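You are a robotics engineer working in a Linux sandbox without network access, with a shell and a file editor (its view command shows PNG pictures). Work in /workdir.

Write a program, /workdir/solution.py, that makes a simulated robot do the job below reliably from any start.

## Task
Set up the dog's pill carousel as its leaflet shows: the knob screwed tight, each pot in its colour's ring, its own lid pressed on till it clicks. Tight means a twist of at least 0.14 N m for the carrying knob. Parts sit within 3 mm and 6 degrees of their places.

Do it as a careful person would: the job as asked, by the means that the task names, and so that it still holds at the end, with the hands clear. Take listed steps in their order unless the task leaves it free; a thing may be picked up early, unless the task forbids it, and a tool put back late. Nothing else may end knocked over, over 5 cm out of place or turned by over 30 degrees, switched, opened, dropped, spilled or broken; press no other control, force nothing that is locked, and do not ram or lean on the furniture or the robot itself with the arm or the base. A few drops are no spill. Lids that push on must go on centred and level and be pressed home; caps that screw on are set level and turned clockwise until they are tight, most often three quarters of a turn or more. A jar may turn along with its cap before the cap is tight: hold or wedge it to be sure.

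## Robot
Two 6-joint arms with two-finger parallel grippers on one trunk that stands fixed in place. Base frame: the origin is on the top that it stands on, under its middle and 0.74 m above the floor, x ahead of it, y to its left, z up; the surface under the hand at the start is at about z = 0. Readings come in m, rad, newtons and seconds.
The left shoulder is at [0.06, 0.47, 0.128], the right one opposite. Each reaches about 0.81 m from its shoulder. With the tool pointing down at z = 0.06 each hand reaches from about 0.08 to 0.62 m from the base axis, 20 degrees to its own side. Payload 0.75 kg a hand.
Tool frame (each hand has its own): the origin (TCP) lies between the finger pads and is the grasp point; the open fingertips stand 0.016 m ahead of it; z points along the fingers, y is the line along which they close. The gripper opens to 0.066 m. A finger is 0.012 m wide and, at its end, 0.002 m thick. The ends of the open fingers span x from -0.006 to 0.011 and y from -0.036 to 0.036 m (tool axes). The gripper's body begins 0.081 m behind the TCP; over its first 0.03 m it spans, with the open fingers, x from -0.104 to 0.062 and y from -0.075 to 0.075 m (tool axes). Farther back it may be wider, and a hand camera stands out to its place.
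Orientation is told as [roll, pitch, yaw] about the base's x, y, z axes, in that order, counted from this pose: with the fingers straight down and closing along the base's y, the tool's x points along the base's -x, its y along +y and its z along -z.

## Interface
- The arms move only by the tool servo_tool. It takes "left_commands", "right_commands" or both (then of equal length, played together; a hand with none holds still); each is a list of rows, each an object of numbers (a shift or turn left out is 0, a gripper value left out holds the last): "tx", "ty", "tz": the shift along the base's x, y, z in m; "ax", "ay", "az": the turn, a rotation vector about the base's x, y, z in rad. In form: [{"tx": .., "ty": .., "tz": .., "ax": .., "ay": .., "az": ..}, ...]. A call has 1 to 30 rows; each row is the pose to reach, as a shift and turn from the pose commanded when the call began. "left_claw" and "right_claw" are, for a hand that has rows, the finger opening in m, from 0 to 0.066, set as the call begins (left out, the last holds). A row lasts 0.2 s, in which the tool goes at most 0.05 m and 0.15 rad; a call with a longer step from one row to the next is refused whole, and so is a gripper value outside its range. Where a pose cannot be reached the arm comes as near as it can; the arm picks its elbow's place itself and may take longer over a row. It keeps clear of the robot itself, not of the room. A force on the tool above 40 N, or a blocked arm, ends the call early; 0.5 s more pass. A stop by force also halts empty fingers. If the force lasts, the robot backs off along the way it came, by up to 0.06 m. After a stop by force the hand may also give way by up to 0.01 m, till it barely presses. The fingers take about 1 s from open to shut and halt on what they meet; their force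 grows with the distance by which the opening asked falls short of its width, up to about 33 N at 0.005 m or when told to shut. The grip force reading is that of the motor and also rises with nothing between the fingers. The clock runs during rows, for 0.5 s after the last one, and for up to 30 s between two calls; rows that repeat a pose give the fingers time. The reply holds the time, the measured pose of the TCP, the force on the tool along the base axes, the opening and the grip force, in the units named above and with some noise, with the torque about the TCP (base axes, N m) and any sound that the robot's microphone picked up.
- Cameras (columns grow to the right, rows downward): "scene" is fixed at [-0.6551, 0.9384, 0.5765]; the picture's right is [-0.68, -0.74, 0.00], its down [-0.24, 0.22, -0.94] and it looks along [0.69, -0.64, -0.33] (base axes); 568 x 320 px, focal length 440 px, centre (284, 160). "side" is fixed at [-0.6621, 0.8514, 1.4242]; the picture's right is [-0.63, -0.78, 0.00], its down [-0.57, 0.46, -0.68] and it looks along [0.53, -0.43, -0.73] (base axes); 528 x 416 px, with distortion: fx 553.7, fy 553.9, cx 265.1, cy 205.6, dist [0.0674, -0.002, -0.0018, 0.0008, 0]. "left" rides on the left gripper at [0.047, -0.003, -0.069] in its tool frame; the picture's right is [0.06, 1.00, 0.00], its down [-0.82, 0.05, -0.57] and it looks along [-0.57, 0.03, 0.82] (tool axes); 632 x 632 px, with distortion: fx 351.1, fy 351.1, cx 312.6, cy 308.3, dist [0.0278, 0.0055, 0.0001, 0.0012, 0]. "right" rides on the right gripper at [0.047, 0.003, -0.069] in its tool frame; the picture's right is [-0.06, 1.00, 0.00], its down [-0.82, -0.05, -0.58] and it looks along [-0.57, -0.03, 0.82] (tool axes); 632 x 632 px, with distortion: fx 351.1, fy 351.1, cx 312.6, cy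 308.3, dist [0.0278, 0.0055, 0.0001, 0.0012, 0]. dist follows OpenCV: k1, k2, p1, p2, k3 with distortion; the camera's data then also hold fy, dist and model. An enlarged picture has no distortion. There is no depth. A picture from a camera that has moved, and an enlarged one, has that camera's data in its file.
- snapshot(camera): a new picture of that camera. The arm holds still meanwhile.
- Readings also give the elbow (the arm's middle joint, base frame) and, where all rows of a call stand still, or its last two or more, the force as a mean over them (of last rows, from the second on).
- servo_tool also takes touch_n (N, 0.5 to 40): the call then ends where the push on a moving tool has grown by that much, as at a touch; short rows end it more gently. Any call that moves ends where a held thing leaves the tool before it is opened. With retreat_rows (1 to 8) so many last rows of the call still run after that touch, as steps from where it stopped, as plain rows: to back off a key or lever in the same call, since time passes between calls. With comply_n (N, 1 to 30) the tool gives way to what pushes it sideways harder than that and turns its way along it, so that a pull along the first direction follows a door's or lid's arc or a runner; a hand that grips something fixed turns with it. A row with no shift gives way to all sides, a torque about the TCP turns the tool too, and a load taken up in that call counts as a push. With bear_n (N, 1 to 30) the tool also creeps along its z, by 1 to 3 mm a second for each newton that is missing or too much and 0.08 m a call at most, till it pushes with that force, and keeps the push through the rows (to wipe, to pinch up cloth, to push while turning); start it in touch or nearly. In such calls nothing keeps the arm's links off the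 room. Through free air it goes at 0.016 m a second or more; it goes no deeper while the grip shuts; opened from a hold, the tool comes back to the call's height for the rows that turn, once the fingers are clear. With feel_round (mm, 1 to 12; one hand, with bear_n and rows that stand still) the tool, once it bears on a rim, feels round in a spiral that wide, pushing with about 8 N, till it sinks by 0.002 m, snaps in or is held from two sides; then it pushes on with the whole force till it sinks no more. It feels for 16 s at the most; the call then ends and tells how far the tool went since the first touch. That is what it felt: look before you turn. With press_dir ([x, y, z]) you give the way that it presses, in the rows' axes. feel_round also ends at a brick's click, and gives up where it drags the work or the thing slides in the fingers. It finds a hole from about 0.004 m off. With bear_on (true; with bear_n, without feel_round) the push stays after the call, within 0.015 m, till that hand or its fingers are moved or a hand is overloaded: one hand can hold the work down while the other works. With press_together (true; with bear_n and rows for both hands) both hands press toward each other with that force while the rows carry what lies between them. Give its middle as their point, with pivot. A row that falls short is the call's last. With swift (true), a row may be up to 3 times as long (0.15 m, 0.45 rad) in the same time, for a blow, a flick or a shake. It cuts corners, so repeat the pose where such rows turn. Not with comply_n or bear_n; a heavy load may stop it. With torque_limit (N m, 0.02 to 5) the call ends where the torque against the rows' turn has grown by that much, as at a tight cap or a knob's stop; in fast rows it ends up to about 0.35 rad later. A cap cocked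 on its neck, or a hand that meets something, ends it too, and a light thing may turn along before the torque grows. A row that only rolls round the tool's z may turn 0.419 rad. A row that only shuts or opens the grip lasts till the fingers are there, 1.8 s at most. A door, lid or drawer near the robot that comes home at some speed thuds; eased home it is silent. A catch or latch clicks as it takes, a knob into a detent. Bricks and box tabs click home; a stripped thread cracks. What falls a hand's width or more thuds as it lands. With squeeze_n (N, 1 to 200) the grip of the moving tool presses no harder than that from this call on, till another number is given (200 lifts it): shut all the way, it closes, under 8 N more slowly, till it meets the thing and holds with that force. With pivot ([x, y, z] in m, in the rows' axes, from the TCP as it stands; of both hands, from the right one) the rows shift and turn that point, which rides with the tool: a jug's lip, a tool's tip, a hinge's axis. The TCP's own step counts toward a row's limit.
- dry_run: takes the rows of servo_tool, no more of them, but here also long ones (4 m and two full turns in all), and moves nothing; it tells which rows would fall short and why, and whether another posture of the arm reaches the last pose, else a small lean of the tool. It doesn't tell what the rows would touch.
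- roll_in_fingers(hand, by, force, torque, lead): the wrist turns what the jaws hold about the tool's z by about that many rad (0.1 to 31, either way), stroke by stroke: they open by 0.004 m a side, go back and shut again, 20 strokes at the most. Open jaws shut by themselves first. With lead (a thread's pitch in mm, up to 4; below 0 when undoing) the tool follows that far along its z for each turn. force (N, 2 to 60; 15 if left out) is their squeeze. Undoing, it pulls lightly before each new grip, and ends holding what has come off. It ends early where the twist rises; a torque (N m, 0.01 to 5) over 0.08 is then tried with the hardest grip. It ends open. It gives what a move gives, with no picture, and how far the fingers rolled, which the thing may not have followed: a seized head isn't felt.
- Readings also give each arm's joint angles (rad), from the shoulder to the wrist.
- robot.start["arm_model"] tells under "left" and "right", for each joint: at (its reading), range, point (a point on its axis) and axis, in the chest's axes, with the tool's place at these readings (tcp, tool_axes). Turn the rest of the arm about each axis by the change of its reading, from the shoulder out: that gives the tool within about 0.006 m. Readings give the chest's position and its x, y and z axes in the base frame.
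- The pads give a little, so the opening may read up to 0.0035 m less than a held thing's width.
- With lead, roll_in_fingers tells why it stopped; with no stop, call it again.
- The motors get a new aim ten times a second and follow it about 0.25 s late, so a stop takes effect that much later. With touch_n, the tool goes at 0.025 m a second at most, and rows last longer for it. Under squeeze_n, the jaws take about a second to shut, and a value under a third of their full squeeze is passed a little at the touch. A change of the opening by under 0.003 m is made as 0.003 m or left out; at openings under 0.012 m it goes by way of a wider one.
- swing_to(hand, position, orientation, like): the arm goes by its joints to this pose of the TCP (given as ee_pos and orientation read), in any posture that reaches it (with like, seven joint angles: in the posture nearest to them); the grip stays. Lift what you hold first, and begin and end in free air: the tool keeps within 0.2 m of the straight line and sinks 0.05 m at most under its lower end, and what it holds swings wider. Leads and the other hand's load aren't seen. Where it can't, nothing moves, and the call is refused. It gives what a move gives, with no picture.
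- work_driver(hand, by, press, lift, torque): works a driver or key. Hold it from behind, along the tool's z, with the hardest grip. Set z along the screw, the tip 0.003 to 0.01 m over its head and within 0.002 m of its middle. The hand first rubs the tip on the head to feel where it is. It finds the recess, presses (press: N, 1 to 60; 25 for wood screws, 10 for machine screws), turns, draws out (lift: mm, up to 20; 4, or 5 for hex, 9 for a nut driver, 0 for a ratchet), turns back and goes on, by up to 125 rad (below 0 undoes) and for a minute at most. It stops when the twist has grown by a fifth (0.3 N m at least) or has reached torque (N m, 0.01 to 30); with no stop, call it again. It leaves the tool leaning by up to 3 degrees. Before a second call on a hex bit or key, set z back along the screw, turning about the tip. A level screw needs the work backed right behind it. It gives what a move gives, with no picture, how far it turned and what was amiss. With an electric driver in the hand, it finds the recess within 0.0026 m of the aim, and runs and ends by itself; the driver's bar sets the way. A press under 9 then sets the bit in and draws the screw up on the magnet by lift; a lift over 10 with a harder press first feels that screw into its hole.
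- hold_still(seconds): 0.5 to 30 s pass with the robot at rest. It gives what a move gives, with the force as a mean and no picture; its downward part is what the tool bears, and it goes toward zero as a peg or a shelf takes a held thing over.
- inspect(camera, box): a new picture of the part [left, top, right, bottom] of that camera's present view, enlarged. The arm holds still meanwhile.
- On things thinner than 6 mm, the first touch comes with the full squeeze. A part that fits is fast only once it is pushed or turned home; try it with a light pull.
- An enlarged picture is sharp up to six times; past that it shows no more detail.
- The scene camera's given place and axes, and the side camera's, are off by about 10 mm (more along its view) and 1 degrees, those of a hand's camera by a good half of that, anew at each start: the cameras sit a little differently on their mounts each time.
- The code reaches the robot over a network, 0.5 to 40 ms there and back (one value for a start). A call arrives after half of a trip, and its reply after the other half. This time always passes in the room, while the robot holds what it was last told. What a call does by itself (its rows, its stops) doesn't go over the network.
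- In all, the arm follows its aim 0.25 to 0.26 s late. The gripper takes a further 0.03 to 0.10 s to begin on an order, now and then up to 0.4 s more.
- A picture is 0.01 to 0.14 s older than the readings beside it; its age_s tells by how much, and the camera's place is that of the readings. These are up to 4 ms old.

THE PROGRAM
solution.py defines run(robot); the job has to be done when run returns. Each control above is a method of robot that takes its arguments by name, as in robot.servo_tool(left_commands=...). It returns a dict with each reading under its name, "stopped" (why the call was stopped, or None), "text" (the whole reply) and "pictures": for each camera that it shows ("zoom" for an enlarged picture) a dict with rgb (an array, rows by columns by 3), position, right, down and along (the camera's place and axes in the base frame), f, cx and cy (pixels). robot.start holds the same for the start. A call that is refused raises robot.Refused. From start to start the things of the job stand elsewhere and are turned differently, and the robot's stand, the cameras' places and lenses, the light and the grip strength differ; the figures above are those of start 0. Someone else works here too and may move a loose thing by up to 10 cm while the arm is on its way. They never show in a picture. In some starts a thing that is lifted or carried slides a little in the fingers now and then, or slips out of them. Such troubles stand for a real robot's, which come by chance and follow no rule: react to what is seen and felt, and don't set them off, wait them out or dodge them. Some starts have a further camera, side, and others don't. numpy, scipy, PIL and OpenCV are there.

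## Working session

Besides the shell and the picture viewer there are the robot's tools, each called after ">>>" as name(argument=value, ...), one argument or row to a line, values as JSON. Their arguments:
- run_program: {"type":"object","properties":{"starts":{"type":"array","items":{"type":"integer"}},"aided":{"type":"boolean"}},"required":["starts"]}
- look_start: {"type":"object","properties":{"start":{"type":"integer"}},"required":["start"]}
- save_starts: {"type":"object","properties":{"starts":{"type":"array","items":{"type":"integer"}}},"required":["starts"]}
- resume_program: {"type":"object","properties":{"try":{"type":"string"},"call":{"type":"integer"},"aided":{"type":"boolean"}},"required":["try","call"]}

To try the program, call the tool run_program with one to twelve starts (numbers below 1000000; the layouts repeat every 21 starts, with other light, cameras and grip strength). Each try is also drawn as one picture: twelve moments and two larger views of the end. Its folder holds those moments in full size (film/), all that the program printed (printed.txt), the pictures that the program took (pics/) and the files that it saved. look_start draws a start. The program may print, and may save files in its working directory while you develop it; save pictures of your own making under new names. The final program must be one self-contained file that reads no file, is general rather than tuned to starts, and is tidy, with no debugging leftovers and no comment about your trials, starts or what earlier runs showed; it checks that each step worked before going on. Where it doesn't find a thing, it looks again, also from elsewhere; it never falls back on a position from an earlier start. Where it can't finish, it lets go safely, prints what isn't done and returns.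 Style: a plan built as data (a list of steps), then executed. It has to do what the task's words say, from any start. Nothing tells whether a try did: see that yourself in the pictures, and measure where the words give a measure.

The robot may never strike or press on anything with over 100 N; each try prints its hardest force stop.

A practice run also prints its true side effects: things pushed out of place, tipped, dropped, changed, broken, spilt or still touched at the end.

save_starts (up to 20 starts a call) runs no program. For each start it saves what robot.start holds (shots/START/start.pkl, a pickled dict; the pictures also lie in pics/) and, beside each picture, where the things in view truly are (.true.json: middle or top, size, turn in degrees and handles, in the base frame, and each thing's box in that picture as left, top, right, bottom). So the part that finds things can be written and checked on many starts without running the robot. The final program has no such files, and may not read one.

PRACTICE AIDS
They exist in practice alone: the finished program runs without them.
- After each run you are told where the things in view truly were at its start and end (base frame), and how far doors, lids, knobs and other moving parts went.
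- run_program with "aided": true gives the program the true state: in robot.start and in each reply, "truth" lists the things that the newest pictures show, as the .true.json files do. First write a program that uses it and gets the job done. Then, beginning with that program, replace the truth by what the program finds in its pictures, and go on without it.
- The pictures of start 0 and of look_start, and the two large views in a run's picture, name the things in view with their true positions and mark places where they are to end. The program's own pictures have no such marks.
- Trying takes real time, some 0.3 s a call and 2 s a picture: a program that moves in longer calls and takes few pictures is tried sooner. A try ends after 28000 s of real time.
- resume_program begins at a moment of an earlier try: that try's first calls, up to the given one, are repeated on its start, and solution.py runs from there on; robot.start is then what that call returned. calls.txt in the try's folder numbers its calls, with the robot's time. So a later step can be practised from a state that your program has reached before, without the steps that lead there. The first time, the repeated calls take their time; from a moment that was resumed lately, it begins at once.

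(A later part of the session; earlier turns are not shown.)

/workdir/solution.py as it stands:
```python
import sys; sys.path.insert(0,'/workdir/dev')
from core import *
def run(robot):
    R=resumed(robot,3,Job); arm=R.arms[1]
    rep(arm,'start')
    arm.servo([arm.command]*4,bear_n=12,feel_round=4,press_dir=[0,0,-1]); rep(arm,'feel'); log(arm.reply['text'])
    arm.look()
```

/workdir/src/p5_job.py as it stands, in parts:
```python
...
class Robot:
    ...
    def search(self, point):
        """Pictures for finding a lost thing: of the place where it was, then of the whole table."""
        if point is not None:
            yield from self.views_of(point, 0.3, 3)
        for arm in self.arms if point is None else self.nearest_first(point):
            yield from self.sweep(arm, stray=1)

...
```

View /workdir/runs/019_start0/film.png

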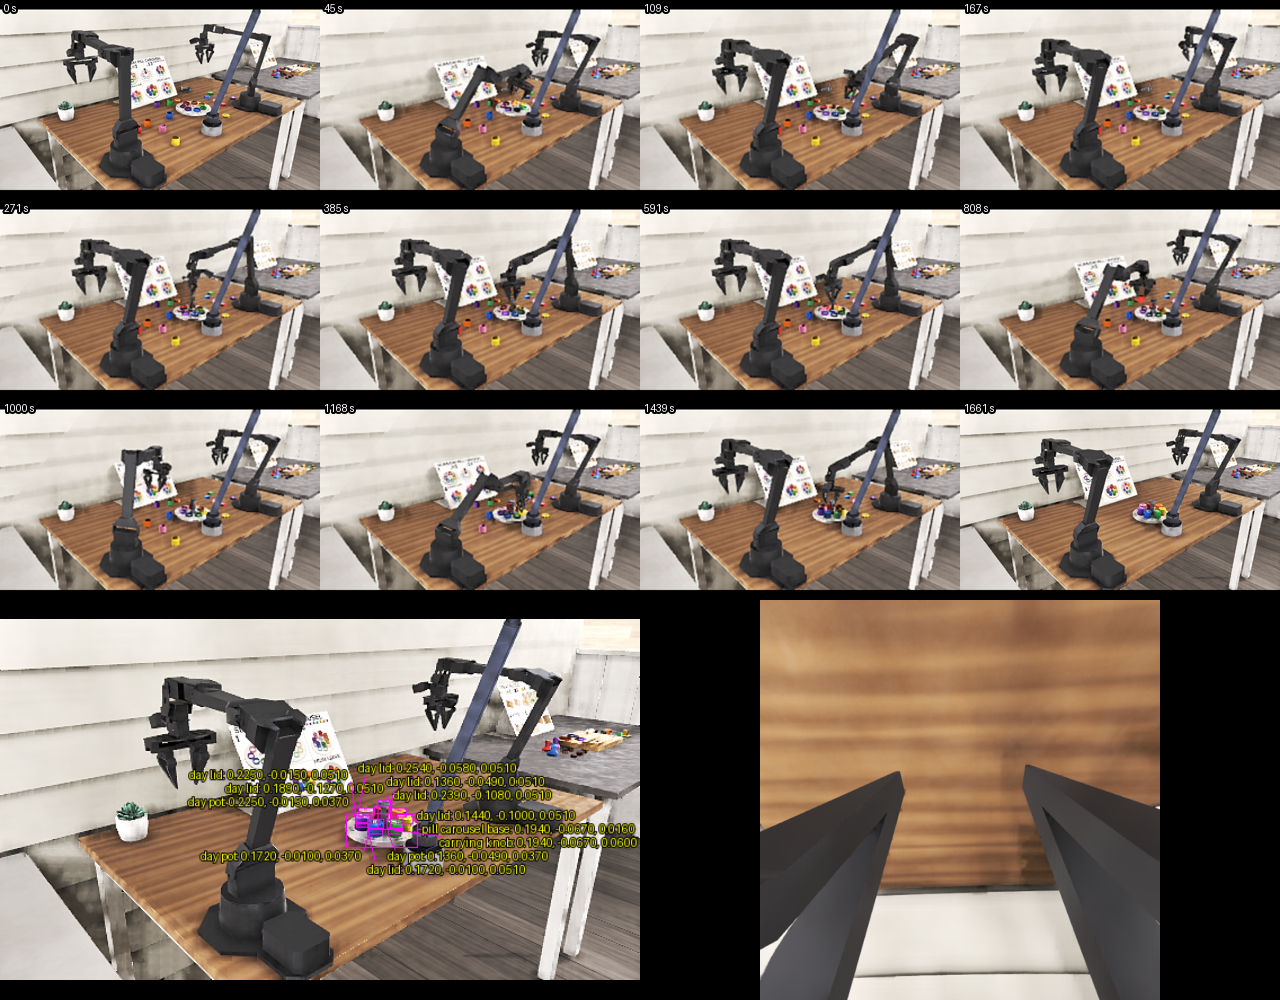

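```bash
cd /workdir/runs; grep -v '  turn\|!! right.*torque\|!! right.*twist' 019_start0/out.txt | cut -c1-170 | head -330
```

```text
calib left 0.71 0.02 [ 0.254  -0.1433] [-1.6  -0.    1.5   0.02  1.96 -0.  ]
calib left 0.65 0.06 [ 0.2539 -0.1472] [-1.18  0.44  1.56 -0.41  0.38 -2.58]
calib left 0.65 0.11 [ 0.2538 -0.1481] [-1.38  0.47  1.5   0.58  0.47  2.36]
calib left 0.73 0.23 [ 0.2537 -0.1493] [-1.46  1.14  0.34  0.35  1.48 -1.1 ]
calib left 0.58 0.23 [ 0.2172 -0.0898] [-0.92  0.81  0.96 -0.59  1.19  1.34]
calib left 0.74 0.23 [ 0.217  -0.0898] [-1.57  0.04  1.86  0.43  0.74 -0.77]
calib left 0.71 0.33 [ 0.2171 -0.0901] [-1.48  0.91  0.26  0.36  1.78  2.12]
calib left 0.61 0.33 [ 0.2171 -0.0901] [-0.98  0.61  0.88 -0.54  1.4  -1.98]
calib left 0.62 0.34 [ 0.2171 -0.0901] [-0.9   0.15  1.74 -0.57  0.9   1.12]
calib right 0.76 0.03 [ 0.216  -0.0807] [ 0.96  0.28  1.11  0.01  1.85 -0.  ]
calib right 0.74 0.13 [ 0.2123 -0.0876] [ 0.98 -0.03  2.33  1.38  0.31  1.45]
calib right 0.76 0.22 [ 0.2128 -0.0905] [ 1.38 -0.35  2.38 -0.65  0.41 -2.29]
calib right 0.85 0.57 [ 0.2126 -0.0905] [ 1.95 -0.27  2.12 -0.63  1.18  1.46]
calib right 0.73 0.53 [ 0.2126 -0.0906] [ 0.41 -0.24  2.08  0.61  1.21 -1.53]
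calib right 0.74 0.8 [ 0.2127 -0.0904] [ 1.36  1.14  0.43 -0.24  2.12  2.67]
calib right 0.76 0.77 [ 0.2127 -0.0904] [ 0.96 -0.31  1.92  0.28  0.99  2.61]
calib right 0.51 0.77 [ 0.2127 -0.0905] [ 0.78  0.92  0.39  0.33  2.11 -2.23]
calib right 0.76 0.83 [ 0.2127 -0.0905] [ 1.62  0.39  1.67 -0.65  1.2  -1.24]
agree [-0.00683665 -0.00153336] 0.19246625410949775
[ 0.2133 -0.0907  0.    ] [('the red pot', [0.234, 0.285, 0.017]), ('the orange pot', [0.26, 0.2, 0.017]), ('the yellow pot', [0.029, 0.223, 0.017]), ('the green pot', [0
the knob relay right inf 0.35 lean 1.05 at [ 0.539 -0.394  0.017] to [ 0.47  -0.339  0.072] q [[-0.1, 0.59, 1.67, 0.75, 0.75, 1.54], [-0.1, 0.66, 1.64, 1.11, 1.3, -2.26]]
  refit 0.95 246 [2.3 0.4 0.4 0.5 2.  0. ]
  refit 0.89 284 [-0.  -0.1 -0.1 -0.5  1.  -0. ]
  at grip [ 0.4  0.8 -0.2 -3.7 -0.2  0.4]
  refit 0.8 234 [-0.3  0.9 -0.3 -8.   0.4  0. ]
  held 0.81 0.87 234 [  0.1  -0.    0.1  -2.6 -21.6   0. ] 0.0295
  held 0.8 0.86 235 [-0.6 -0.  -0.1  1.1 -1.  -0. ] 0.0295
  down [-0.6 -1.4  0.   3.2 -4.7 -3.1] [-0.4, -1.5, 5.3]
the knob direct right 0.0 inf lean 0.0 at [ 0.471 -0.331  0.039] to [ 0.213 -0.091  0.097] q [[0.33, 0.54, 1.43, 0.0, 1.18, 0.32], [1.19, 0.44, 1.5, 0.0, 1.2, 0.01]] t 22
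  refit 0.9 120 [-2.1 -0.9  0.4 -0.8  0.1  0. ]
  refit 0.93 181 [-0.  -0.   0.9  0.7 -1.1  0. ]
  at grip [-0.2  0.4  0.2 -3.6 -2.6 -0.4]
  refit 0.89 127 [ 0.3 -0.9  0.1 -0.2 -0.3  0. ]
  held 0.97 0.95 127 [ 0.   0.  -0.  -0.2 -1.7 -0. ] 0.0295
  held 0.57 0.57 127 [-0.   0.2 -0.1  3.1  0.5  0. ] 0.0295
  base 0.81 703 [-0.3  0.1 -0.2  3.3  1.3  0.1]
  over [-0.6 -1.9 22.8]
  held 0.46 0.5 127 [ 0.   0.4 -0.4 -0.4 -1.7  0. ] 0.0295
  base 0.76 735 [-0.1  0.1  0.3  0.9  1.2  0.1]
  over [ 0.4 -0.2 14.7]
  enter [ 0.2 -0.7  8.1] [0.1, -1.2, 7.4]
  rest [ 0.2 -0.7  8.1] [0.6, 0.6, 9.3]
  base 0.7 820 [-0.   0.2  0.1 -0.9 -4.7  0. ]
  seat the knob 0.42 132 [  1.3   0.1   6.3   0.1 -16.9  -0. ]
  base 0.65 826 [-0.  -0.  -0.2 -2.3  0.9  0.2]
  seat the knob 0.37 135 [  1.2  -1.2   5.5 -13.4  -8.7  -0. ]
  base 0.62 852 [ 0.1 -0.   0.  -0.3 -0.4 -0.6]
  seat the knob 0.6 185 [  1.   -0.9   6.4  -5.5 -10.7   0. ]
  base 0.59 821 [ 0.1 -0.2  0.2 -0.5 -0.   0.3]
  seat the knob 0.62 196 [ 0.  -0.1  5.8  6.  -0.4  0. ]
  base 0.61 844 [-0.4 -0.3 -0.1  0.3  0.4 -6.2]
  seat the knob 0.65 186 [  1.3  -1.    4.   -5.2 -12.1  -0. ]
  base 0.62 854 [ 0.1 -0.  -0.   0.2 -0.2 -0.1]
  seat the knob 0.59 190 [  1.1  -1.    3.6 -11.7 -15.6  -0. ]
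  base 0.61 842 [-0.1 -0.1  0.   0.1  0.2 -1.4]
  seat the knob 0.53 192 [ 0.6 -0.8  2.2 -5.1 -5.2 -0. ]
  base 0.61 870 [  0.1  -1.5  -0.1   0.1   0.2 -27.1]
  seat the knob 0.54 190 [ 0.3 -0.4  1.3  2.1 -1.1  0. ]
  base 0.6 867 [ 0.6  0.2  0.1 -0.6  0.  -5.1]
  seat the knob 0.61 190 [-0.1  0.   0.3  5.   4.5  0. ]
  base 0.28 752 [  1.6 -11.6  -0.2  -3.2   2.3  42.7]
  base 0.3 778 [ 0.   0.   0.  -0.7  0.7  1.4]
  seat the knob 0.53 175 [-0.2 -0.3 -0.7  7.3  0.6  0. ]
the red pot direct left 1.76 inf lean -0.16 at [0.234 0.285 0.017] to [ 0.258 -0.091  0.052] q [[-0.82, 0.21, 2.08, 0.01, 1.01, 0.04], [-1.26, 1.07, 0.58, 0.08, 1.35, 2.6
  refit 0.66 117 [ 0.2  0.2 -0.  -0.5 -0.2 -0. ]
  refit 0.7 168 [ 0.1  0.  -0.3  0.1  1.6 -0. ]
  at grip [-0.6  0.2 -0.2 -1.3  4.  -0.3]
  refit 0.66 105 [-0.9  1.2  0.4  1.5  1.   0. ]
  held 0.84 0.86 105 [-0.1 -0.1 -0.3 -0.6  8.6 -0. ] 0.0348
  held 0.81 0.77 58 [-0.2 -0.3 -0.3 -0.2  7.7  0. ] 0.0348
  base 0.37 666 [ -0.   -1.3  -0.1   0.3  -1.4 -17.1]
  over [ 0.2  0.6 21.7]
  held 0.9 0.85 50 [-1.   1.   1.9 -0.8  6.1  0. ] 0.0348
  base 0.37 662 [-0.   0.1 -0.   2.9  1.5 -1.9]
  over [ 0.5 -0.1 14.5]
  enter [ 1.  -1.9 12. ] [0.1, -0.4, 4.7]
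  rest [ 0.9 -1.8 12. ] [2.4, -5.3, 7.9]
  held 0.8 0.8 50 [-0.4  0.5  0.3 -0.8 15.  -0. ] 0.0348
  base 0.36 670 [-0.  -0.1 -0.1  0.1  0.3  4.7]
  over [-0.5 -0.3 14.7]
  enter [ 0.9 -1.2 12.1] [0.9, -4.6, 4.6]
  rest [ 1.  -1.3 12.1] [-0.3, 0.4, 5.8]
  held 0.84 0.89 50 [-1.   1.   1.8 -1.1  9.5 -0. ] 0.0348
  base 0.35 666 [-0.   0.1  0.1  1.5  0.3  3.6]
  over [ 0.8 -1.3 17.3]
  enter [ 1.  -1.7 11.6] [1.7, -4.6, 7.6]
  rest [ 1.6 -4.3 11.9] [0.1, 2.6, 3.1]
  held 0.78 0.84 50 [-0.7  0.6  1.  -0.4 17.2  0. ] 0.0348
  base 0.35 669 [ 0.  -0.1 -0.1 -0.3  0.3 -3. ]
  over [-0.6 -1.4 13.5]
  enter [ 0.3 -2.  11.9] [0.7, -4.0, 9.7]
  rest [ 0.9 -4.3 11.6] [-0.6, 3.3, 3.4]
TROUBLE seat the red pot the red pot does not go in 840.0
  held 0.64 0.76 105 [ 0.3 -0.3 -0.2 -8.6 -7.2 -0. ] 0.0348
  down [-0.9  0.2  0.3 -0.5  3.   0.4] [1.6, -0.8, 6.3]
  found base [ 0.199 -0.091  0.   ] 0.72
the red pot direct left 2.34 inf lean -0.24 at [0.321 0.12  0.017] to [ 0.24  -0.13   0.053] q [[-0.93, 0.77, 1.21, -0.01, 1.4, -0.05], [-1.31, 1.17, 0.41, 0.08, 1.34, 2.
  refit 0.77 114 [ 0.4  0.1  0.1 -0.4 -0.5 -0. ]
  refit 0.72 165 [-0.1 -0.2 -0.5  0.3  1.1 -0. ]
  at grip [ 0.5 -1.6  2.   3.5  6.8  0.1]
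  refit 0.8 105 [-1.1 -1.2  0.4 -0.4 -0.1 -0. ]
  held 0.75 0.75 105 [ 0.   0.1 -0.2  1.  -0.7  0. ] 0.0348
  route 85 -0.0067 [0.001 0.028] [[-0.93, 0.76, 1.17, -0.02, 1.46, -0.05], [-1.31, 1.21, 0.17, 0.08, 1.53, 2.8]]
  held 0.82 0.84 67 [  0.7  -0.   -0.2  -0.5 -19.5  -0. ] 0.0345
  base 0.75 410 [ 0.7  0.3 -0.2 -0.9  0.1  1.5]
  over [ 2.  -1.  22.8]
  held 0.8 0.78 64 [  0.6  -0.1  -0.3  -0.9 -15.9  -0. ] 0.0345
  base 0.75 457 [-0.  -0.  -0.3  0.6 -0.2 -0.1]
  over [-0.3  0.2 14.8]
  enter [ 0.5 -0.5 10.2] [-0.6, 3.8, 0.8]
  rest [-1.   2.8  2.5] [3.0, -8.2, 3.2]
  held 0.54 0.73 56 [ 0.7 -0.5 -1.4  0.7 -9.  -0. ] 0.034
  base 0.67 470 [-0.2 -0.6  0.2 -0.9 -0.1  2.6]
  over [-0.6 -0.2 11.6]
  enter [-0.2  0.1 10. ] [-0.1, -3.0, -0.2]
  rest [-0.6  2.8  8.2] [-2.3, 5.7, -0.1]
  held 0.83 0.84 52 [ 0.8 -0.6 -1.6  0.9 -9.9  0. ] 0.034
  base 0.8 499 [-0.1  0.   0.1  0.5  0.2  0.9]
  over [0.1 0.4 9.1]
  enter [0.1 0.4 9.1] [2.2, -6.1, 3.9]
  rest [-0.9  1.9  7.5] [0.3, 0.4, 3.0]
  held 0.77 0.82 52 [ 0.2 -0.3 -0.7  0.5 -1.7  0. ] 0.034
  base 0.75 488 [ 0.2  0.2  0.   0.3 -0.2 -0.1]
  over [ 0.   1.4 10.4]
  enter [ 0.6 -1.3 10.5] [4.0, -7.2, 3.0]
  rest [ 2.2 -2.5 10.6] [-0.9, 5.8, 0.3]
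TROUBLE seat the red pot the red pot does not go in 926.5
  route 14 0.002 [0.008 0.01 ] [[-1.31, 1.22, 0.24, 0.08, 1.51, 2.8], [-0.92, 0.74, 1.17, -0.02, 1.47, -0.05]]
  held 0.38 0.43 104 [-0.3 -0.2 -1.2  1.4 15.8 -0. ] 0.034
  down [-0.3  0.6 -2.  -2.7 -2.   0.9] [-1.0, 0.9, 8.5]
  found base [ 0.199 -0.089  0.   ] 0.75
the red pot direct left 2.3 inf lean -0.24 at [0.321 0.12  0.017] to [ 0.24  -0.128  0.053] q [[-0.92, 0.77, 1.21, -0.01, 1.4, -0.04], [-1.31, 1.15, 0.43, 0.09, 1.33, 2.7
  refit 0.79 119 [-4.5  5.9  0.1 -0.1 -0.1 -0. ]
  refit 0.71 160 [ 0.1  0.2 -0.4  0.1  1.2  0. ]
  at grip [ 0.   0.1  0.7 -2.3  3.6 -1.2]
  refit 0.74 106 [-0.7  0.3 -0.1 -0.4 -0.8  0. ]
  held 0.74 0.79 106 [  0.4  -0.   -0.1  -1.2 -14.5   0. ] 0.0343
  route 85 -0.0029 [-0.001  0.028] [[-0.92, 0.73, 1.22, -0.01, 1.45, -0.04], [-1.31, 1.2, 0.19, 0.08, 1.53, 2.79]]
  held 0.8 0.81 71 [-0.1 -0.2  0.1 -1.6  6.2  0. ] 0.0343
  base 0.76 407 [ 0.3  0.3 -0.4 -0.7  0.6  1. ]
  over [-0.5  0.  25.2]
  held 0.74 0.69 61 [  0.5  -0.1  -0.1  -0.2 -14.2   0. ] 0.0343
  base 0.75 455 [ 0.3 -0.1  0.1  0.6 -0.5  0.1]
  over [ 0.4 -0.2 15.6]
  enter [1.  0.3 9.4] [-2.6, 5.8, 0.2]
  rest [ 0.6  0.7 -0.1] [0.0, 2.9, 6.2]
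  base 0.71 554 [-0.2  0.1 -0.  -0.2  0.4 -0.2]
  seat the red pot 0.94 48 [ -0.    0.6   1.1 -13.7  -1.3   0. ]
the orange pot direct left 2.5 inf lean -0.32 at [0.26  0.2   0.017] to [ 0.19  -0.146  0.053] q [[-0.92, 0.54, 1.63, -0.02, 1.29, -0.04], [-1.39, 1.08, 0.59, 0.09, 1.16,
  refit 0.48 111 [-0.2  0.4  0.3 -0.  -0.  -0. ]
  refit 0.39 160 [ 1.  -0.5 -1.5  0.8  0.6  0. ]
  at grip [-0.6 -0.2 -0.4 -0.2  0.1 -0.9]
  refit 0.72 107 [-1.5  0.3 -0.4 -0.2  0.2 -0. ]
  held 0.8 0.78 107 [ 0.3  0.  -0.   0.2 -9.9  0. ] 0.0348
  route 27 0.0017 [-0.     0.019] [[-0.92, 0.5, 1.61, -0.02, 1.37, -0.05], [-1.39, 1.07, 0.45, 0.09, 1.31, 2.87]]
  held 0.22 0.75 86 [-0.5  0.8  0.4  0.2 -2.6  0. ] 0.034
  SLID
  base 0.72 489 [-0.1 -0.  -0.1 -0.7 -1.8 -0.8]
  over [ 0.4  1.  23.1]
  held 0.6 0.73 97 [-0.1 -0.2  1.3 -0.4  6.7 -0. ] 0.034
  base 0.72 528 [ 0.1 -0.   0.2 -1.2 -1.   1.2]
  over [ 0.7 -2.5 19.1]
  enter [ 1.4 -3.4 18.3] [-0.1, -2.0, 14.8]
  rest [ 1.6 -3.6 17.8] [0.6, -0.4, 8.0]
  held 0.6 0.72 108 [ 0.4 -0.2  1.2  0.2 -9.5  0. ] 0.034
  base 0.69 502 [-1.6 -2.3 -0.2  0.2 -0.6  3.6]
  over [ 0.5 -0.9 17.7]
  enter [ 0.6 -1.1 17.7] [0.3, -1.7, 17.4]
  rest [ 0.6 -0.7 17. ] [0.2, -2.5, 12.4]
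  held 0.48 0.57 64 [ 0.   0.   0.1  0.2 -2.5 -0. ] 0.034
  base 0.66 481 [-2.1 -4.1 -0.1  0.3  0.2  2.2]
  over [ 0.3 -0.4 17.3]
  enter [ 0.9 -1.4 16.1] [0.2, -4.2, 21.0]
  rest [ 2.5 -2.8 13.9] [0.2, 2.7, 8.5]
  held 0.53 0.56 62 [-0.   0.1  0.2 -0.2 -2.5 -0. ] 0.034
  base 0.67 480 [-3.4 -6.6  0.   0.5 -0.1  3.5]
  over [ 1.2  1.4 13.7]
  enter [ 1.8 -0.2 12.2] [1.6, -1.0, 15.5]
  rest [ 2.3 -0.6 11.8] [2.0, -1.6, 6.9]
TROUBLE seat the orange pot the orange pot does not go in 1052.2
  held 0.2 0.84 109 [ 0.6 -0.7 -0.6  2.1  0.3 -0. ] 0.034
  SLID
  down [-1.   0.2  1.7  0.4 -3.2 -0.4] [0.3, -0.6, 6.3]
  found base [ 0.192 -0.066 -0.   ] 0.68
the orange pot direct left 1.9 inf lean -0.16 at [0.26  0.15  0.017] to [ 0.188 -0.123  0.053] q [[-1.02, 0.55, 1.58, 0.01, 1.17, 0.04], [-1.34, 1.14, 0.45, -0.07, 1.41, 
  refit 0.52 121 [-0.6  1.3  0.1 -0.3  0.4 -0. ]
  refit 0.51 166 [ 0.3  0.  -0.3 -1.1 -0.3 -0. ]
  at grip [-0.2  0.7 -0.1 -0.   3.  -1.7]
  refit 0.58 104 [-0.1 -0.   0.2 -0.4  0.5 -0. ]
  held 0.64 0.66 104 [-0.1 -0.1 -0.7 -0.  22.3  0. ] 0.034
  route 73 0.002 [0.005 0.022] [[-1.01, 0.5, 1.56, 0.01, 1.24, 0.04], [-1.34, 1.17, 0.23, -0.07, 1.6, -2.68]]
  held 0.25 0.52 59 [-0.   0.  -0.7 -0.4 -5.6 -0. ] 0.034
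  SLID
  base 0.67 430 [ 0.4  0.4 -0.3  0.5 -0.4  1.7]
  over [-0.4 -0.9 22.2]
  held 0.66 0.65 50 [  0.4  -0.5  -0.5   0.7 -10.4  -0. ] 0.034
  base 0.67 481 [-0.3 -0.4  0.1 -0.3  0.5 -0.2]
  over [ 0.3 -0.  14.5]
  enter [-0.3 -0.6  9.1] [2.2, -8.8, -0.5]
  rest [ 0.1 -0.3 -0.3] [-0.7, 5.4, 2.5]
  base 0.67 584 [ 0.2  0.2  0.  -0.5  0.2 -0.1]
  seat the orange pot 0.57 60 [-0.1 -0.3 -0.2 10.5 -2.1 -0. ]
the yellow pot direct left 1.06 inf lean 0.0 at [0.029 0.223 0.017] to [ 0.143 -0.099  0.052] q [[-1.69, 0.09, 2.21, -0.0, 0.84, 0.05], [-1.43, 1.12, 0.48, 0.0, 1.54, -1.
  refit 0.71 125 [-0.1 -0.   0.  -0.1 -0.8 -0. ]
  refit 0.74 177 [ 0.1  0.   0.2 -1.9  1.5 -0. ]
  at grip [-0.3 -0.  -0.1 -1.7 -3.7 -4. ]
  refit 0.88 112 [ 0.2 -0.3  0.2 -0.4 -0.   0. ]
  held 0.9 0.86 112 [-0.  -0.   0.  -3.1  2.4  0. ] 0.0343
  route 76 0.0018 [0.007 0.022] [[-1.69, 0.02, 2.18, 0.0, 0.95, 0.04], [-1.43, 1.15, 0.28, 0.0, 1.72, -1.89]]
  held 0.79 0.77 56 [ 0.2 -0.5 -0.5 -0.4 -6.6 -0. ] 0.0343
  base 0.56 510 [-0.   0.3 -0.1 -1.   2.  -0.8]
  over [-0.8  0.6 23. ]
  held 0.9 0.92 50 [-0.4 -0.5 -0.5 -0.3 19.3  0. ] 0.0343
  base 0.58 536 [-0.2  0.  -0.1  0.2 -0.4  0.4]
  over [-0.6  1.  14.6]
  enter [-0.5 -1.5 10.2] [0.5, 2.2, 6.6]
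  rest [-0.6 -1.1  9.8] [-0.7, 1.2, 5.7]
  held 0.98 0.98 49 [-0.3 -0.6 -0.4 -0.3 14.7 -0. ] 0.0343
  base 0.59 528 [ 0.1  0.  -0.2 -0.2  0.5 -1. ]
  over [ 0.3  0.3 13.7]
  enter [ 0.  -0.8  9.5] [1.0, -3.1, -0.3]
  rest [0.  0.2 2.5] [-1.6, 3.8, -0.2]
  held 1.0 0.98 49 [-0.8 -0.6 -0.4 -0.3 31.7 -0. ] 0.0343
  base 0.6 548 [ 0.2 -0.   0.2 -0.2 -0.5  0.6]
  over [-0.   0.4 14.8]
  enter [-0.1 -2.  11. ] [-0.6, -4.0, 0.7]
  rest [-0.1 -1.6 10.4] [1.0, -2.6, 10.7]
  held 0.98 0.98 49 [-0.5 -0.6 -0.3 -0.4 18.   0. ] 0.034
  base 0.6 539 [-0.1 -0.1  0.  -0.1  0.5 -0.3]
  over [-0.1  0.7 10.9]
  enter [-0.4 -0.6  6. ] [2.0, -7.6, 1.1]
  rest [-0.2 -1.   0.1] [-0.3, 4.1, 2.1]
  base 0.47 614 [ 0.1  0.2 -0.   0.5  0.6  1.8]
  seat the yellow pot 0.98 61 [ 0.7 -0.2  0.9 -4.8  3.5  0. ]
the green pot direct right 0.81 inf lean 0.0 at [ 0.405 -0.102  0.017] to [ 0.136 -0.049  0.052] q [[0.82, 0.83, 1.09, -0.0, 1.22, -0.05], [1.39, 0.55, 1.49, -0.0, 1.09, 
  refit 0.95 131 [-0.2 -0.3  0.8  0.2 -2.9  0. ]
  refit 0.99 178 [-0.1  0.1  0.5  1.9 -1.2  0. ]
  at grip [-0.5  0.1 -0.2 -0.2 -2.2 -0.7]
  refit 0.93 114 [-1.4  1.3 -0.3  0.5  0.1 -0. ]
  held 0.91 0.91 114 [-0.   0.   0.   0.9 -0.7 -0. ] 0.0348
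  held 0.74 0.77 74 [  0.2  -0.   -0.    0.5 -22.1  -0. ] 0.0348
  base 0.77 497 [-0.4 -0.1  0.1  5.1 -0.5  0.1]
  over [-0.1  0.4 25.7]
  held 0.94 0.9 50 [-0.6 -0.3  0.3 -0.1 19.5 -0. ] 0.0348
  base 0.76 568 [ 0.3  0.   0.   1.2 -0.6  0.4]
  over [-0.6 -0.4 14.4]
  enter [-0.2 -0.3  6.2] [0.9, 1.1, 1.8]
  rest [-0.2 -0.4  0.6] [0.3, -0.7, 7.2]
  base 0.75 607 [-0.2  0.1  0.1 -1.3  1.  -0.7]
  seat the green pot 0.91 64 [ 0.6 -0.   0.2 -4.   0.3  0. ]
the blue pot direct left 0.76 inf lean 0.0 at [0.256 0.044 0.017] to [ 0.171 -0.012  0.052] q [[-1.14, 0.71, 1.3, 0.0, 1.13, 0.78], [-1.35, 0.76, 1.14, 0.0, 1.24, -0.07]]
  refit 0.73 133 [ 0.1  0.   0.3 -1.2  0.4  0. ]
  refit 0.66 176 [-0.   0.2 -0.2 -2.   1.   0. ]
  at grip [ 0.8 -0.3  1.2  1.5  4.2  1.4]
  refit 0.6 114 [-0.4 -0.9  1.   0.9  1.5  0. ]
  held 0.68 0.75 114 [  0.1   0.1   0.5  -0.1 -12.2   0. ] 0.0343
  held 0.49 0.55 68 [-0.4 -0.2  0.  -0.2  3.   0. ] 0.0343
  base 0.49 468 [ 0.5  0.1 -0.2 -2.1 -2.6  0.5]
  over [-0.1 -1.3 25.9]
  held 0.52 0.71 50 [-0.3 -0.1  0.1 -0.1 -2.9  0. ] 0.0343
  base 0.51 520 [ 0.3  0.   0.1 -0.6 -0.4  0.3]
  over [-0.  -0.3 14.7]
  enter [ 0.2 -0.8  9.9] [0.0, 1.2, 7.0]
  rest [-0.5  0.5  5.4] [0.2, -1.3, 2.2]
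  held 0.75 0.79 48 [-0.5 -0.4 -0.5  0.1 33.4  0. ] 0.034
  base 0.49 490 [-0.  -0.  -0.3  0.4  0.8 -0.9]
  over [-0.1 -0.2 15.5]
  enter [-0.  -0.6  9.7] [-0.4, 0.1, 6.9]
  rest [-0.7  1.   6.1] [-1.1, -1.1, 2.1]
  held 0.69 0.69 48 [-0.5 -0.2 -0.1  0.3 20.1 -0. ] 0.034
  base 0.54 498 [-0.1  0.1  0.3  0.1 -0.1  0.1]
  over [-0.1  0.1 15.4]
  enter [-0.2 -0.1  8.9] [-1.0, -0.6, 10.5]
  rest [-0.9  1.5  4.2] [0.5, -1.0, 1.7]
  held 0.71 0.73 48 [-0.1  0.   0.2  0.3  5.3 -0. ] 0.034
  base 0.51 500 [-0.  -0.1 -0.1 -0.2  0.3  0.2]
  over [-0.1  0.2 14.3]
  enter [-0.2 -0.6  9.1] [0.5, 0.3, 9.3]
  rest [-0.9  1.5  4.2] [-0.1, -1.7, 2.0]
TROUBLE seat the blue pot the blue pot does not go in 1258.2
  held 0.32 0.64 112 [-0.9 -1.9 -2.1 -0.2 28.7  0. ] 0.034
  SLID
  down [ 0.4  0.3  1.7  0.6  0.9 -0.6] [2.0, -0.2, 5.7]
  found base [ 0.192 -0.066  0.   ] 0.58
the blue pot direct left 0.75 inf lean 0.0 at [0.29  0.091 0.017] to [ 0.171 -0.012  0.052] q [[-1.03, 0.64, 1.43, 0.0, 1.08, 0.03], [-1.34, 0.76, 1.14, 0.0, 1.24, -0.07]
  refit 0.8 132 [ 0.4 -0.9  0.2 -1.1  0.2  0. ]
  refit 0.76 176 [-0.1  0.  -0.3 -2.1  1.9 -0. ]
  at grip [-0.   0.1 -0.4  0.   1.4  0.1]
  refit 0.73 111 [ 0.3 -0.  -0.3 -0.1  0.6  0. ]
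  held 0.93 0.97 111 [-0.1  0.1  0.  -1.9 10.2  0. ] 0.034
  held 0.56 0.67 62 [-0.2  0.4  0.4  0.1 -4.5  0. ] 0.034
  base 0.49 473 [ 0.8  0.7 -0.3  1.  -1.5  1.6]
  over [ 1.6 -0.7 25.6]
  held 0.69 0.71 51 [-0.4 -0.6 -0.9 -0.6 14.1 -0. ] 0.034
  base 0.54 511 [-0.3 -0.2 -0.2 -0.3  1.3  0.3]
  over [ 0.3 -0.7 14.9]
  enter [-0.2 -0.6  9.9] [-0.9, 0.9, 7.7]
  rest [-0.6  0.9  5.7] [0.4, -0.1, 0.5]
  held 0.73 0.65 48 [-0.2 -0.1 -0.4 -0.4  7.3 -0. ] 0.034
  base 0.5 499 [ 0.2  0.1  0.   0.6  0.2 -0.5]
  over [ 0.   0.4 14.4]
  enter [-0.2  0.3  7.4] [-0.2, 0.2, 1.9]
  rest [-0.6 -0.3  0. ] [0.6, -4.0, 11.0]
  base 0.42 584 [-0.2  0.   0.1  1.5  0.4 -1.4]
  seat the blue pot 0.88 60 [ 0.6  0.3 -0.5 -9.1  7.6  0. ]
the purple pot direct right 1.38 inf lean 0.08 at [ 0.436 -0.018  0.018] to [ 0.222 -0.016  0.052] q [[0.87, 1.12, 0.55, 0.01, 1.4, -0.18], [1.22, 0.77, 1.13, 0.03, 1.32,
  refit 0.96 141 [-0.5 -0.2  0.2  1.  -2.1 -0. ]
  refit 0.77 189 [ 0.2  0.2  0.   2.1 -1.4 -0. ]
  at grip [ 0.7 -0.2  0.2 -1.8  2.5 -1.4]
  refit 0.94 110 [-1.8 -0.7  0.2 -0.4  0.6 -0. ]
  held 0.88 0.91 111 [-0.1  0.  -0.1 -2.3 14.3  0. ] 0.0345
  held 0.65 0.64 74 [-0.3 -0.2  0.2  0.2 10.6 -0. ] 0.0345
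  base 0.76 557 [-0.5 -0.3  0.4 -0.5 -0.3  1.4]
  over [ 0.3  0.1 25.1]
  held 0.81 0.81 53 [-0.2 -0.1  0.2 -0.   5.4 -0. ] 0.0345
  base 0.71 540 [ 0.1 -0.2  0.1  1.2 -1.3 -0.5]
  over [-0.2 -0.  14.9]
  enter [ 1.1 -0.   8. ] [0.5, 1.4, 2.2]
  rest [1.4 0.3 0.3] [1.4, 1.8, 11.8]
  base 0.7 600 [ 0.   0.2 -0.4  0.1  0.2 -0.4]
  seat the purple pot 0.82 68 [ 0.  -0.7  0.5 -7.5  5.8 -0. ]
the pink pot direct left 0.82 inf lean 0.0 at [0.162 0.185 0.017] to [ 0.25  -0.059  0.052] q [[-1.23, 0.25, 2.02, 0.0, 0.87, -0.01], [-1.23, 1.04, 0.64, 0.0, 1.46, 1.45]
  refit 0.45 128 [-0.5 -0.9 -0.3 -1.  -1.3  0. ]
  refit 0.72 177 [-0.  -0.2  0.4 -1.1  0.3  0. ]
  at grip [-0.2 -0.3 -0.2  1.8 -0.4 -1.9]
  refit 0.98 113 [ 0.2 -0.1 -0.1  0.2 -2.  -0. ]
  held 0.69 0.73 113 [  0.2   0.    0.1  -2.  -20.6   0. ] 0.0345
  held 0.62 0.63 60 [-0.   0.1 -0.  -0.3  9.7 -0. ] 0.0345
  base 0.58 452 [ 0.6  0.   0.1 -6.1  0.   2.2]
  over [-0.3 -0.  24.2]
```

```bash
cd /workdir; cat > dev/build.py <<'EOF'
"""build.py [final]: concatenate src into solution.py; the dev build keeps the log lines"""
import glob,re,sys,ast
final=len(sys.argv)>1
text='\n\n\n'.join(open(f).read().strip('\n') for f in sorted(glob.glob('/workdir/src/p*.py')))+'\n'
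if final:
    text=''.join(l for l in text.splitlines(True) if not re.search(r'(^|\W)log\(',l))
else:
    text+='''

_out=[]
def log(*a):
    if not _out: _out.append(open('out.txt','w')); np.set_printoptions(linewidth=200,suppress=True)
    print(*a,file=_out[0],flush=True)
'''
ast.parse(text)
open('/workdir/solution.py','w').write(text)
print(len(text.splitlines()),'lines; longest',max(map(len,text.splitlines())))
EOF
cp -r src src_bak_019
grep '  turn\|!!' runs/019_start0/out.txt | cut -c1-170 | head -40; sed -n '330,420p' runs/019_start0/out.txt | cut -c1-100 | tail -3; grep -A14 'red lid direct' runs/019_start0/out.txt | cut -c1-200; grep -c . runs/019_start0/calls.txt; nproc; free -g
```

```text
  turn 2.66 [1.8, 3.8, 4.0] [-0.01, -0.03, 0.07] lift 6.8
  turn 1.48 [-1.2, -4.0, -1.4] [0.49, -0.14, 0.06] lift 5.6
  turn 2.67 [-0.1, -3.7, -0.7] [0.16, 0.05, 0.07] lift 5.3
  turn 1.49 [1.7, 1.5, 0.3] [0.3, -0.17, 0.09] lift 4.9
  turn 2.66 [1.4, 3.1, 0.4] [-0.03, -0.28, 0.11] lift 4.7
  turn 1.49 [0.5, -2.2, -0.2] [0.12, -0.11, 0.07] lift 3.2
  turn 2.67 [0.5, -0.9, 1.5] [0.08, -0.17, 0.09] lift 2.9
  turn 1.49 [-1.3, -4.4, 0.2] [0.35, 0.0, 0.07] lift 2.8
  turn 2.67 [0.0, -2.3, 2.8] [-0.02, 0.18, 0.06] lift 2.5
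  turn 1.48 [0.5, -1.5, -0.7] [0.32, 0.0, 0.06] lift 1.4
  turn 2.67 [-1.0, -0.4, -2.8] [0.13, 0.01, 0.11] lift 1.2
  turn -0.91 [2.1, 4.6, 0.7] [-0.11, 0.18, 0.08] lift 0.9
  turn 0.89 [2.2, 4.7, 0.0] [0.17, 0.05, 0.04] lift 0.5
  turn 2.67 [0.8, -0.5, -0.4] [0.04, -0.04, 0.08] lift 0.2
  turn -0.9 [0.6, -1.2, 0.2] [0.17, -0.03, 0.07] lift -0.1
  !! right 451.6 None stopped in row 21 (right hand): the torque grew by the amount asked; the commanded pose is now the measured one
  turn 0.26 [-0.2, -0.1, 0.3] [0.06, -0.15, -0.3] lift -0.3
  !! right 452.9 None stopped in row 2 (right hand): the torque grew by the amount asked; the commanded pose is now the measured one
  turn 0.26 [-0.7, -0.8, -0.1] [0.09, -0.06, 0.07] lift -0.3
  turn 0.28 [1.1, -0.5, -0.1] [0.05, -0.04, 0.3] lift -0.3
  !! right 455.0 None stopped in row 2 (right hand): the torque grew by the amount asked; the commanded pose is now the measured one
  turn 0.31 [-0.4, 0.4, -0.7] [0.1, -0.07, -0.05] lift -0.3
  !! right 456.1 None stopped in row 2 (right hand): the torque grew by the amount asked; the commanded pose is now the measured one
  turn 0.31 [-0.6, -0.3, 0.2] [0.09, -0.05, 0.0] lift -0.3
  !! right 457.1 None stopped in row 2 (right hand): the torque grew by the amount asked; the commanded pose is now the measured one
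  turn 0.32 [0.6, -0.4, 0.1] [0.11, -0.06, -0.01] lift -0.3
  !! right 458.2 None stopped in row 2 (right hand): the torque grew by the amount asked; the commanded pose is now the measured one
  turn 0.32 [0.6, -1.1, 0.0] [0.11, -0.04, 0.0] lift -0.3
  !! right 459.3 None stopped in row 2 (right hand): the torque grew by the amount asked; the commanded pose is now the measured one
  turn 0.32 [-0.8, -0.6, -0.4] [0.05, -0.03, -0.01] lift -0.3
  !! right 460.4 None stopped in row 2 (right hand): the torque grew by the amount asked; the commanded pose is now the measured one
  turn 0.33 [-0.5, -1.2, -0.1] [0.11, -0.02, 0.02] lift -0.3
  !! right 461.5 None stopped in row 2 (right hand): the torque grew by the amount asked; the commanded pose is now the measured one
  turn 0.33 [0.0, -0.5, -0.1] [0.13, -0.05, 0.06] lift -0.3
  !! right 462.6 None stopped in row 2 (right hand): the torque grew by the amount asked; the commanded pose is now the measured one
  turn 0.34 [-0.7, -0.6, 1.3] [0.1, -0.01, 0.07] lift -0.3
  !! right 463.8 None stopped in row 2 (right hand): the torque grew by the amount asked; the commanded pose is now the measured one
  turn 0.34 [-0.3, 0.2, 0.2] [0.08, -0.04, 0.01] lift -0.3
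  !! right 464.8 None stopped in row 2 (right hand): the torque grew by the amount asked; the commanded pose is now the measured one
  turn 0.34 [-0.3, -0.9, -0.2] [0.09, -0.05, -0.02] lift -0.3
  turn 1.27 [-0.3, -0.3, 0.3] [0.13, -0.04, -0.01] lift -0.5
  !! right 641.4 None stopped in row 2 (right hand): the torque grew by the amount asked; the comman
  turn 1.27 [-0.5, -0.7, -1.2] [0.13, -0.05, 0.04] lift -0.5
the red lid direct right 0.3 inf lean 0.0 at [ 0.178 -0.354  0.006] to [ 0.235 -0.106  0.063] q [[0.77, -0.14, 2.5, 0.0, 0.78, 0.07], [1.12, 0.47, 1.58, 0.0, 1.09, -0.92]] t 1361.4
  refit 0.92 129 [0.7 0.2 0.3 0.2 0.5 0. ]
  refit 0.94 176 [-0.1  0.   0.   0.4 -1.1  0. ]
  at grip [-0.2  0.2  0.8  0.8  1.4 -2.3]
  refit 0.94 125 [-0.8  0.8 -0.1 -0.9 -0.8 -0. ]
  held 0.99 1.0 125 [ 0.   0.  -0.2  0.7 -3.6 -0. ] 0.0413
  held 0.61 0.65 85 [ 1.7  1.  -1.3 -0.1 68.3 -0. ] 0.0413
  base 0.69 485 [-0.8 -0.5  0.1  0.9  1.7 -2.8]
  over [ 0.9 -0.6 20.7]
  held 0.7 0.7 76 [-0.1 -0.1  0.3 -2.   8.8  0. ] 0.0413
  base 0.62 488 [-0.   0.3  0.2 -1.  -0.8 -2.6]
  over [-0.1 -0.5 12.4]
  enter [0.9 0.5 6. ] [0.1, -0.9, 6.0]
  rest [0.8 1.4 2.5] [0.5, 0.0, 7.8]
  press 12 [-0.5 -0.7 -0.4] [1.8, 1.1, 9.7] [0.02, 0.04, 0.0]
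1223
2
               total        used        free      shared  buff/cache   available
Mem:               3           0           3           0           0           3
Swap:              0           0           0
```

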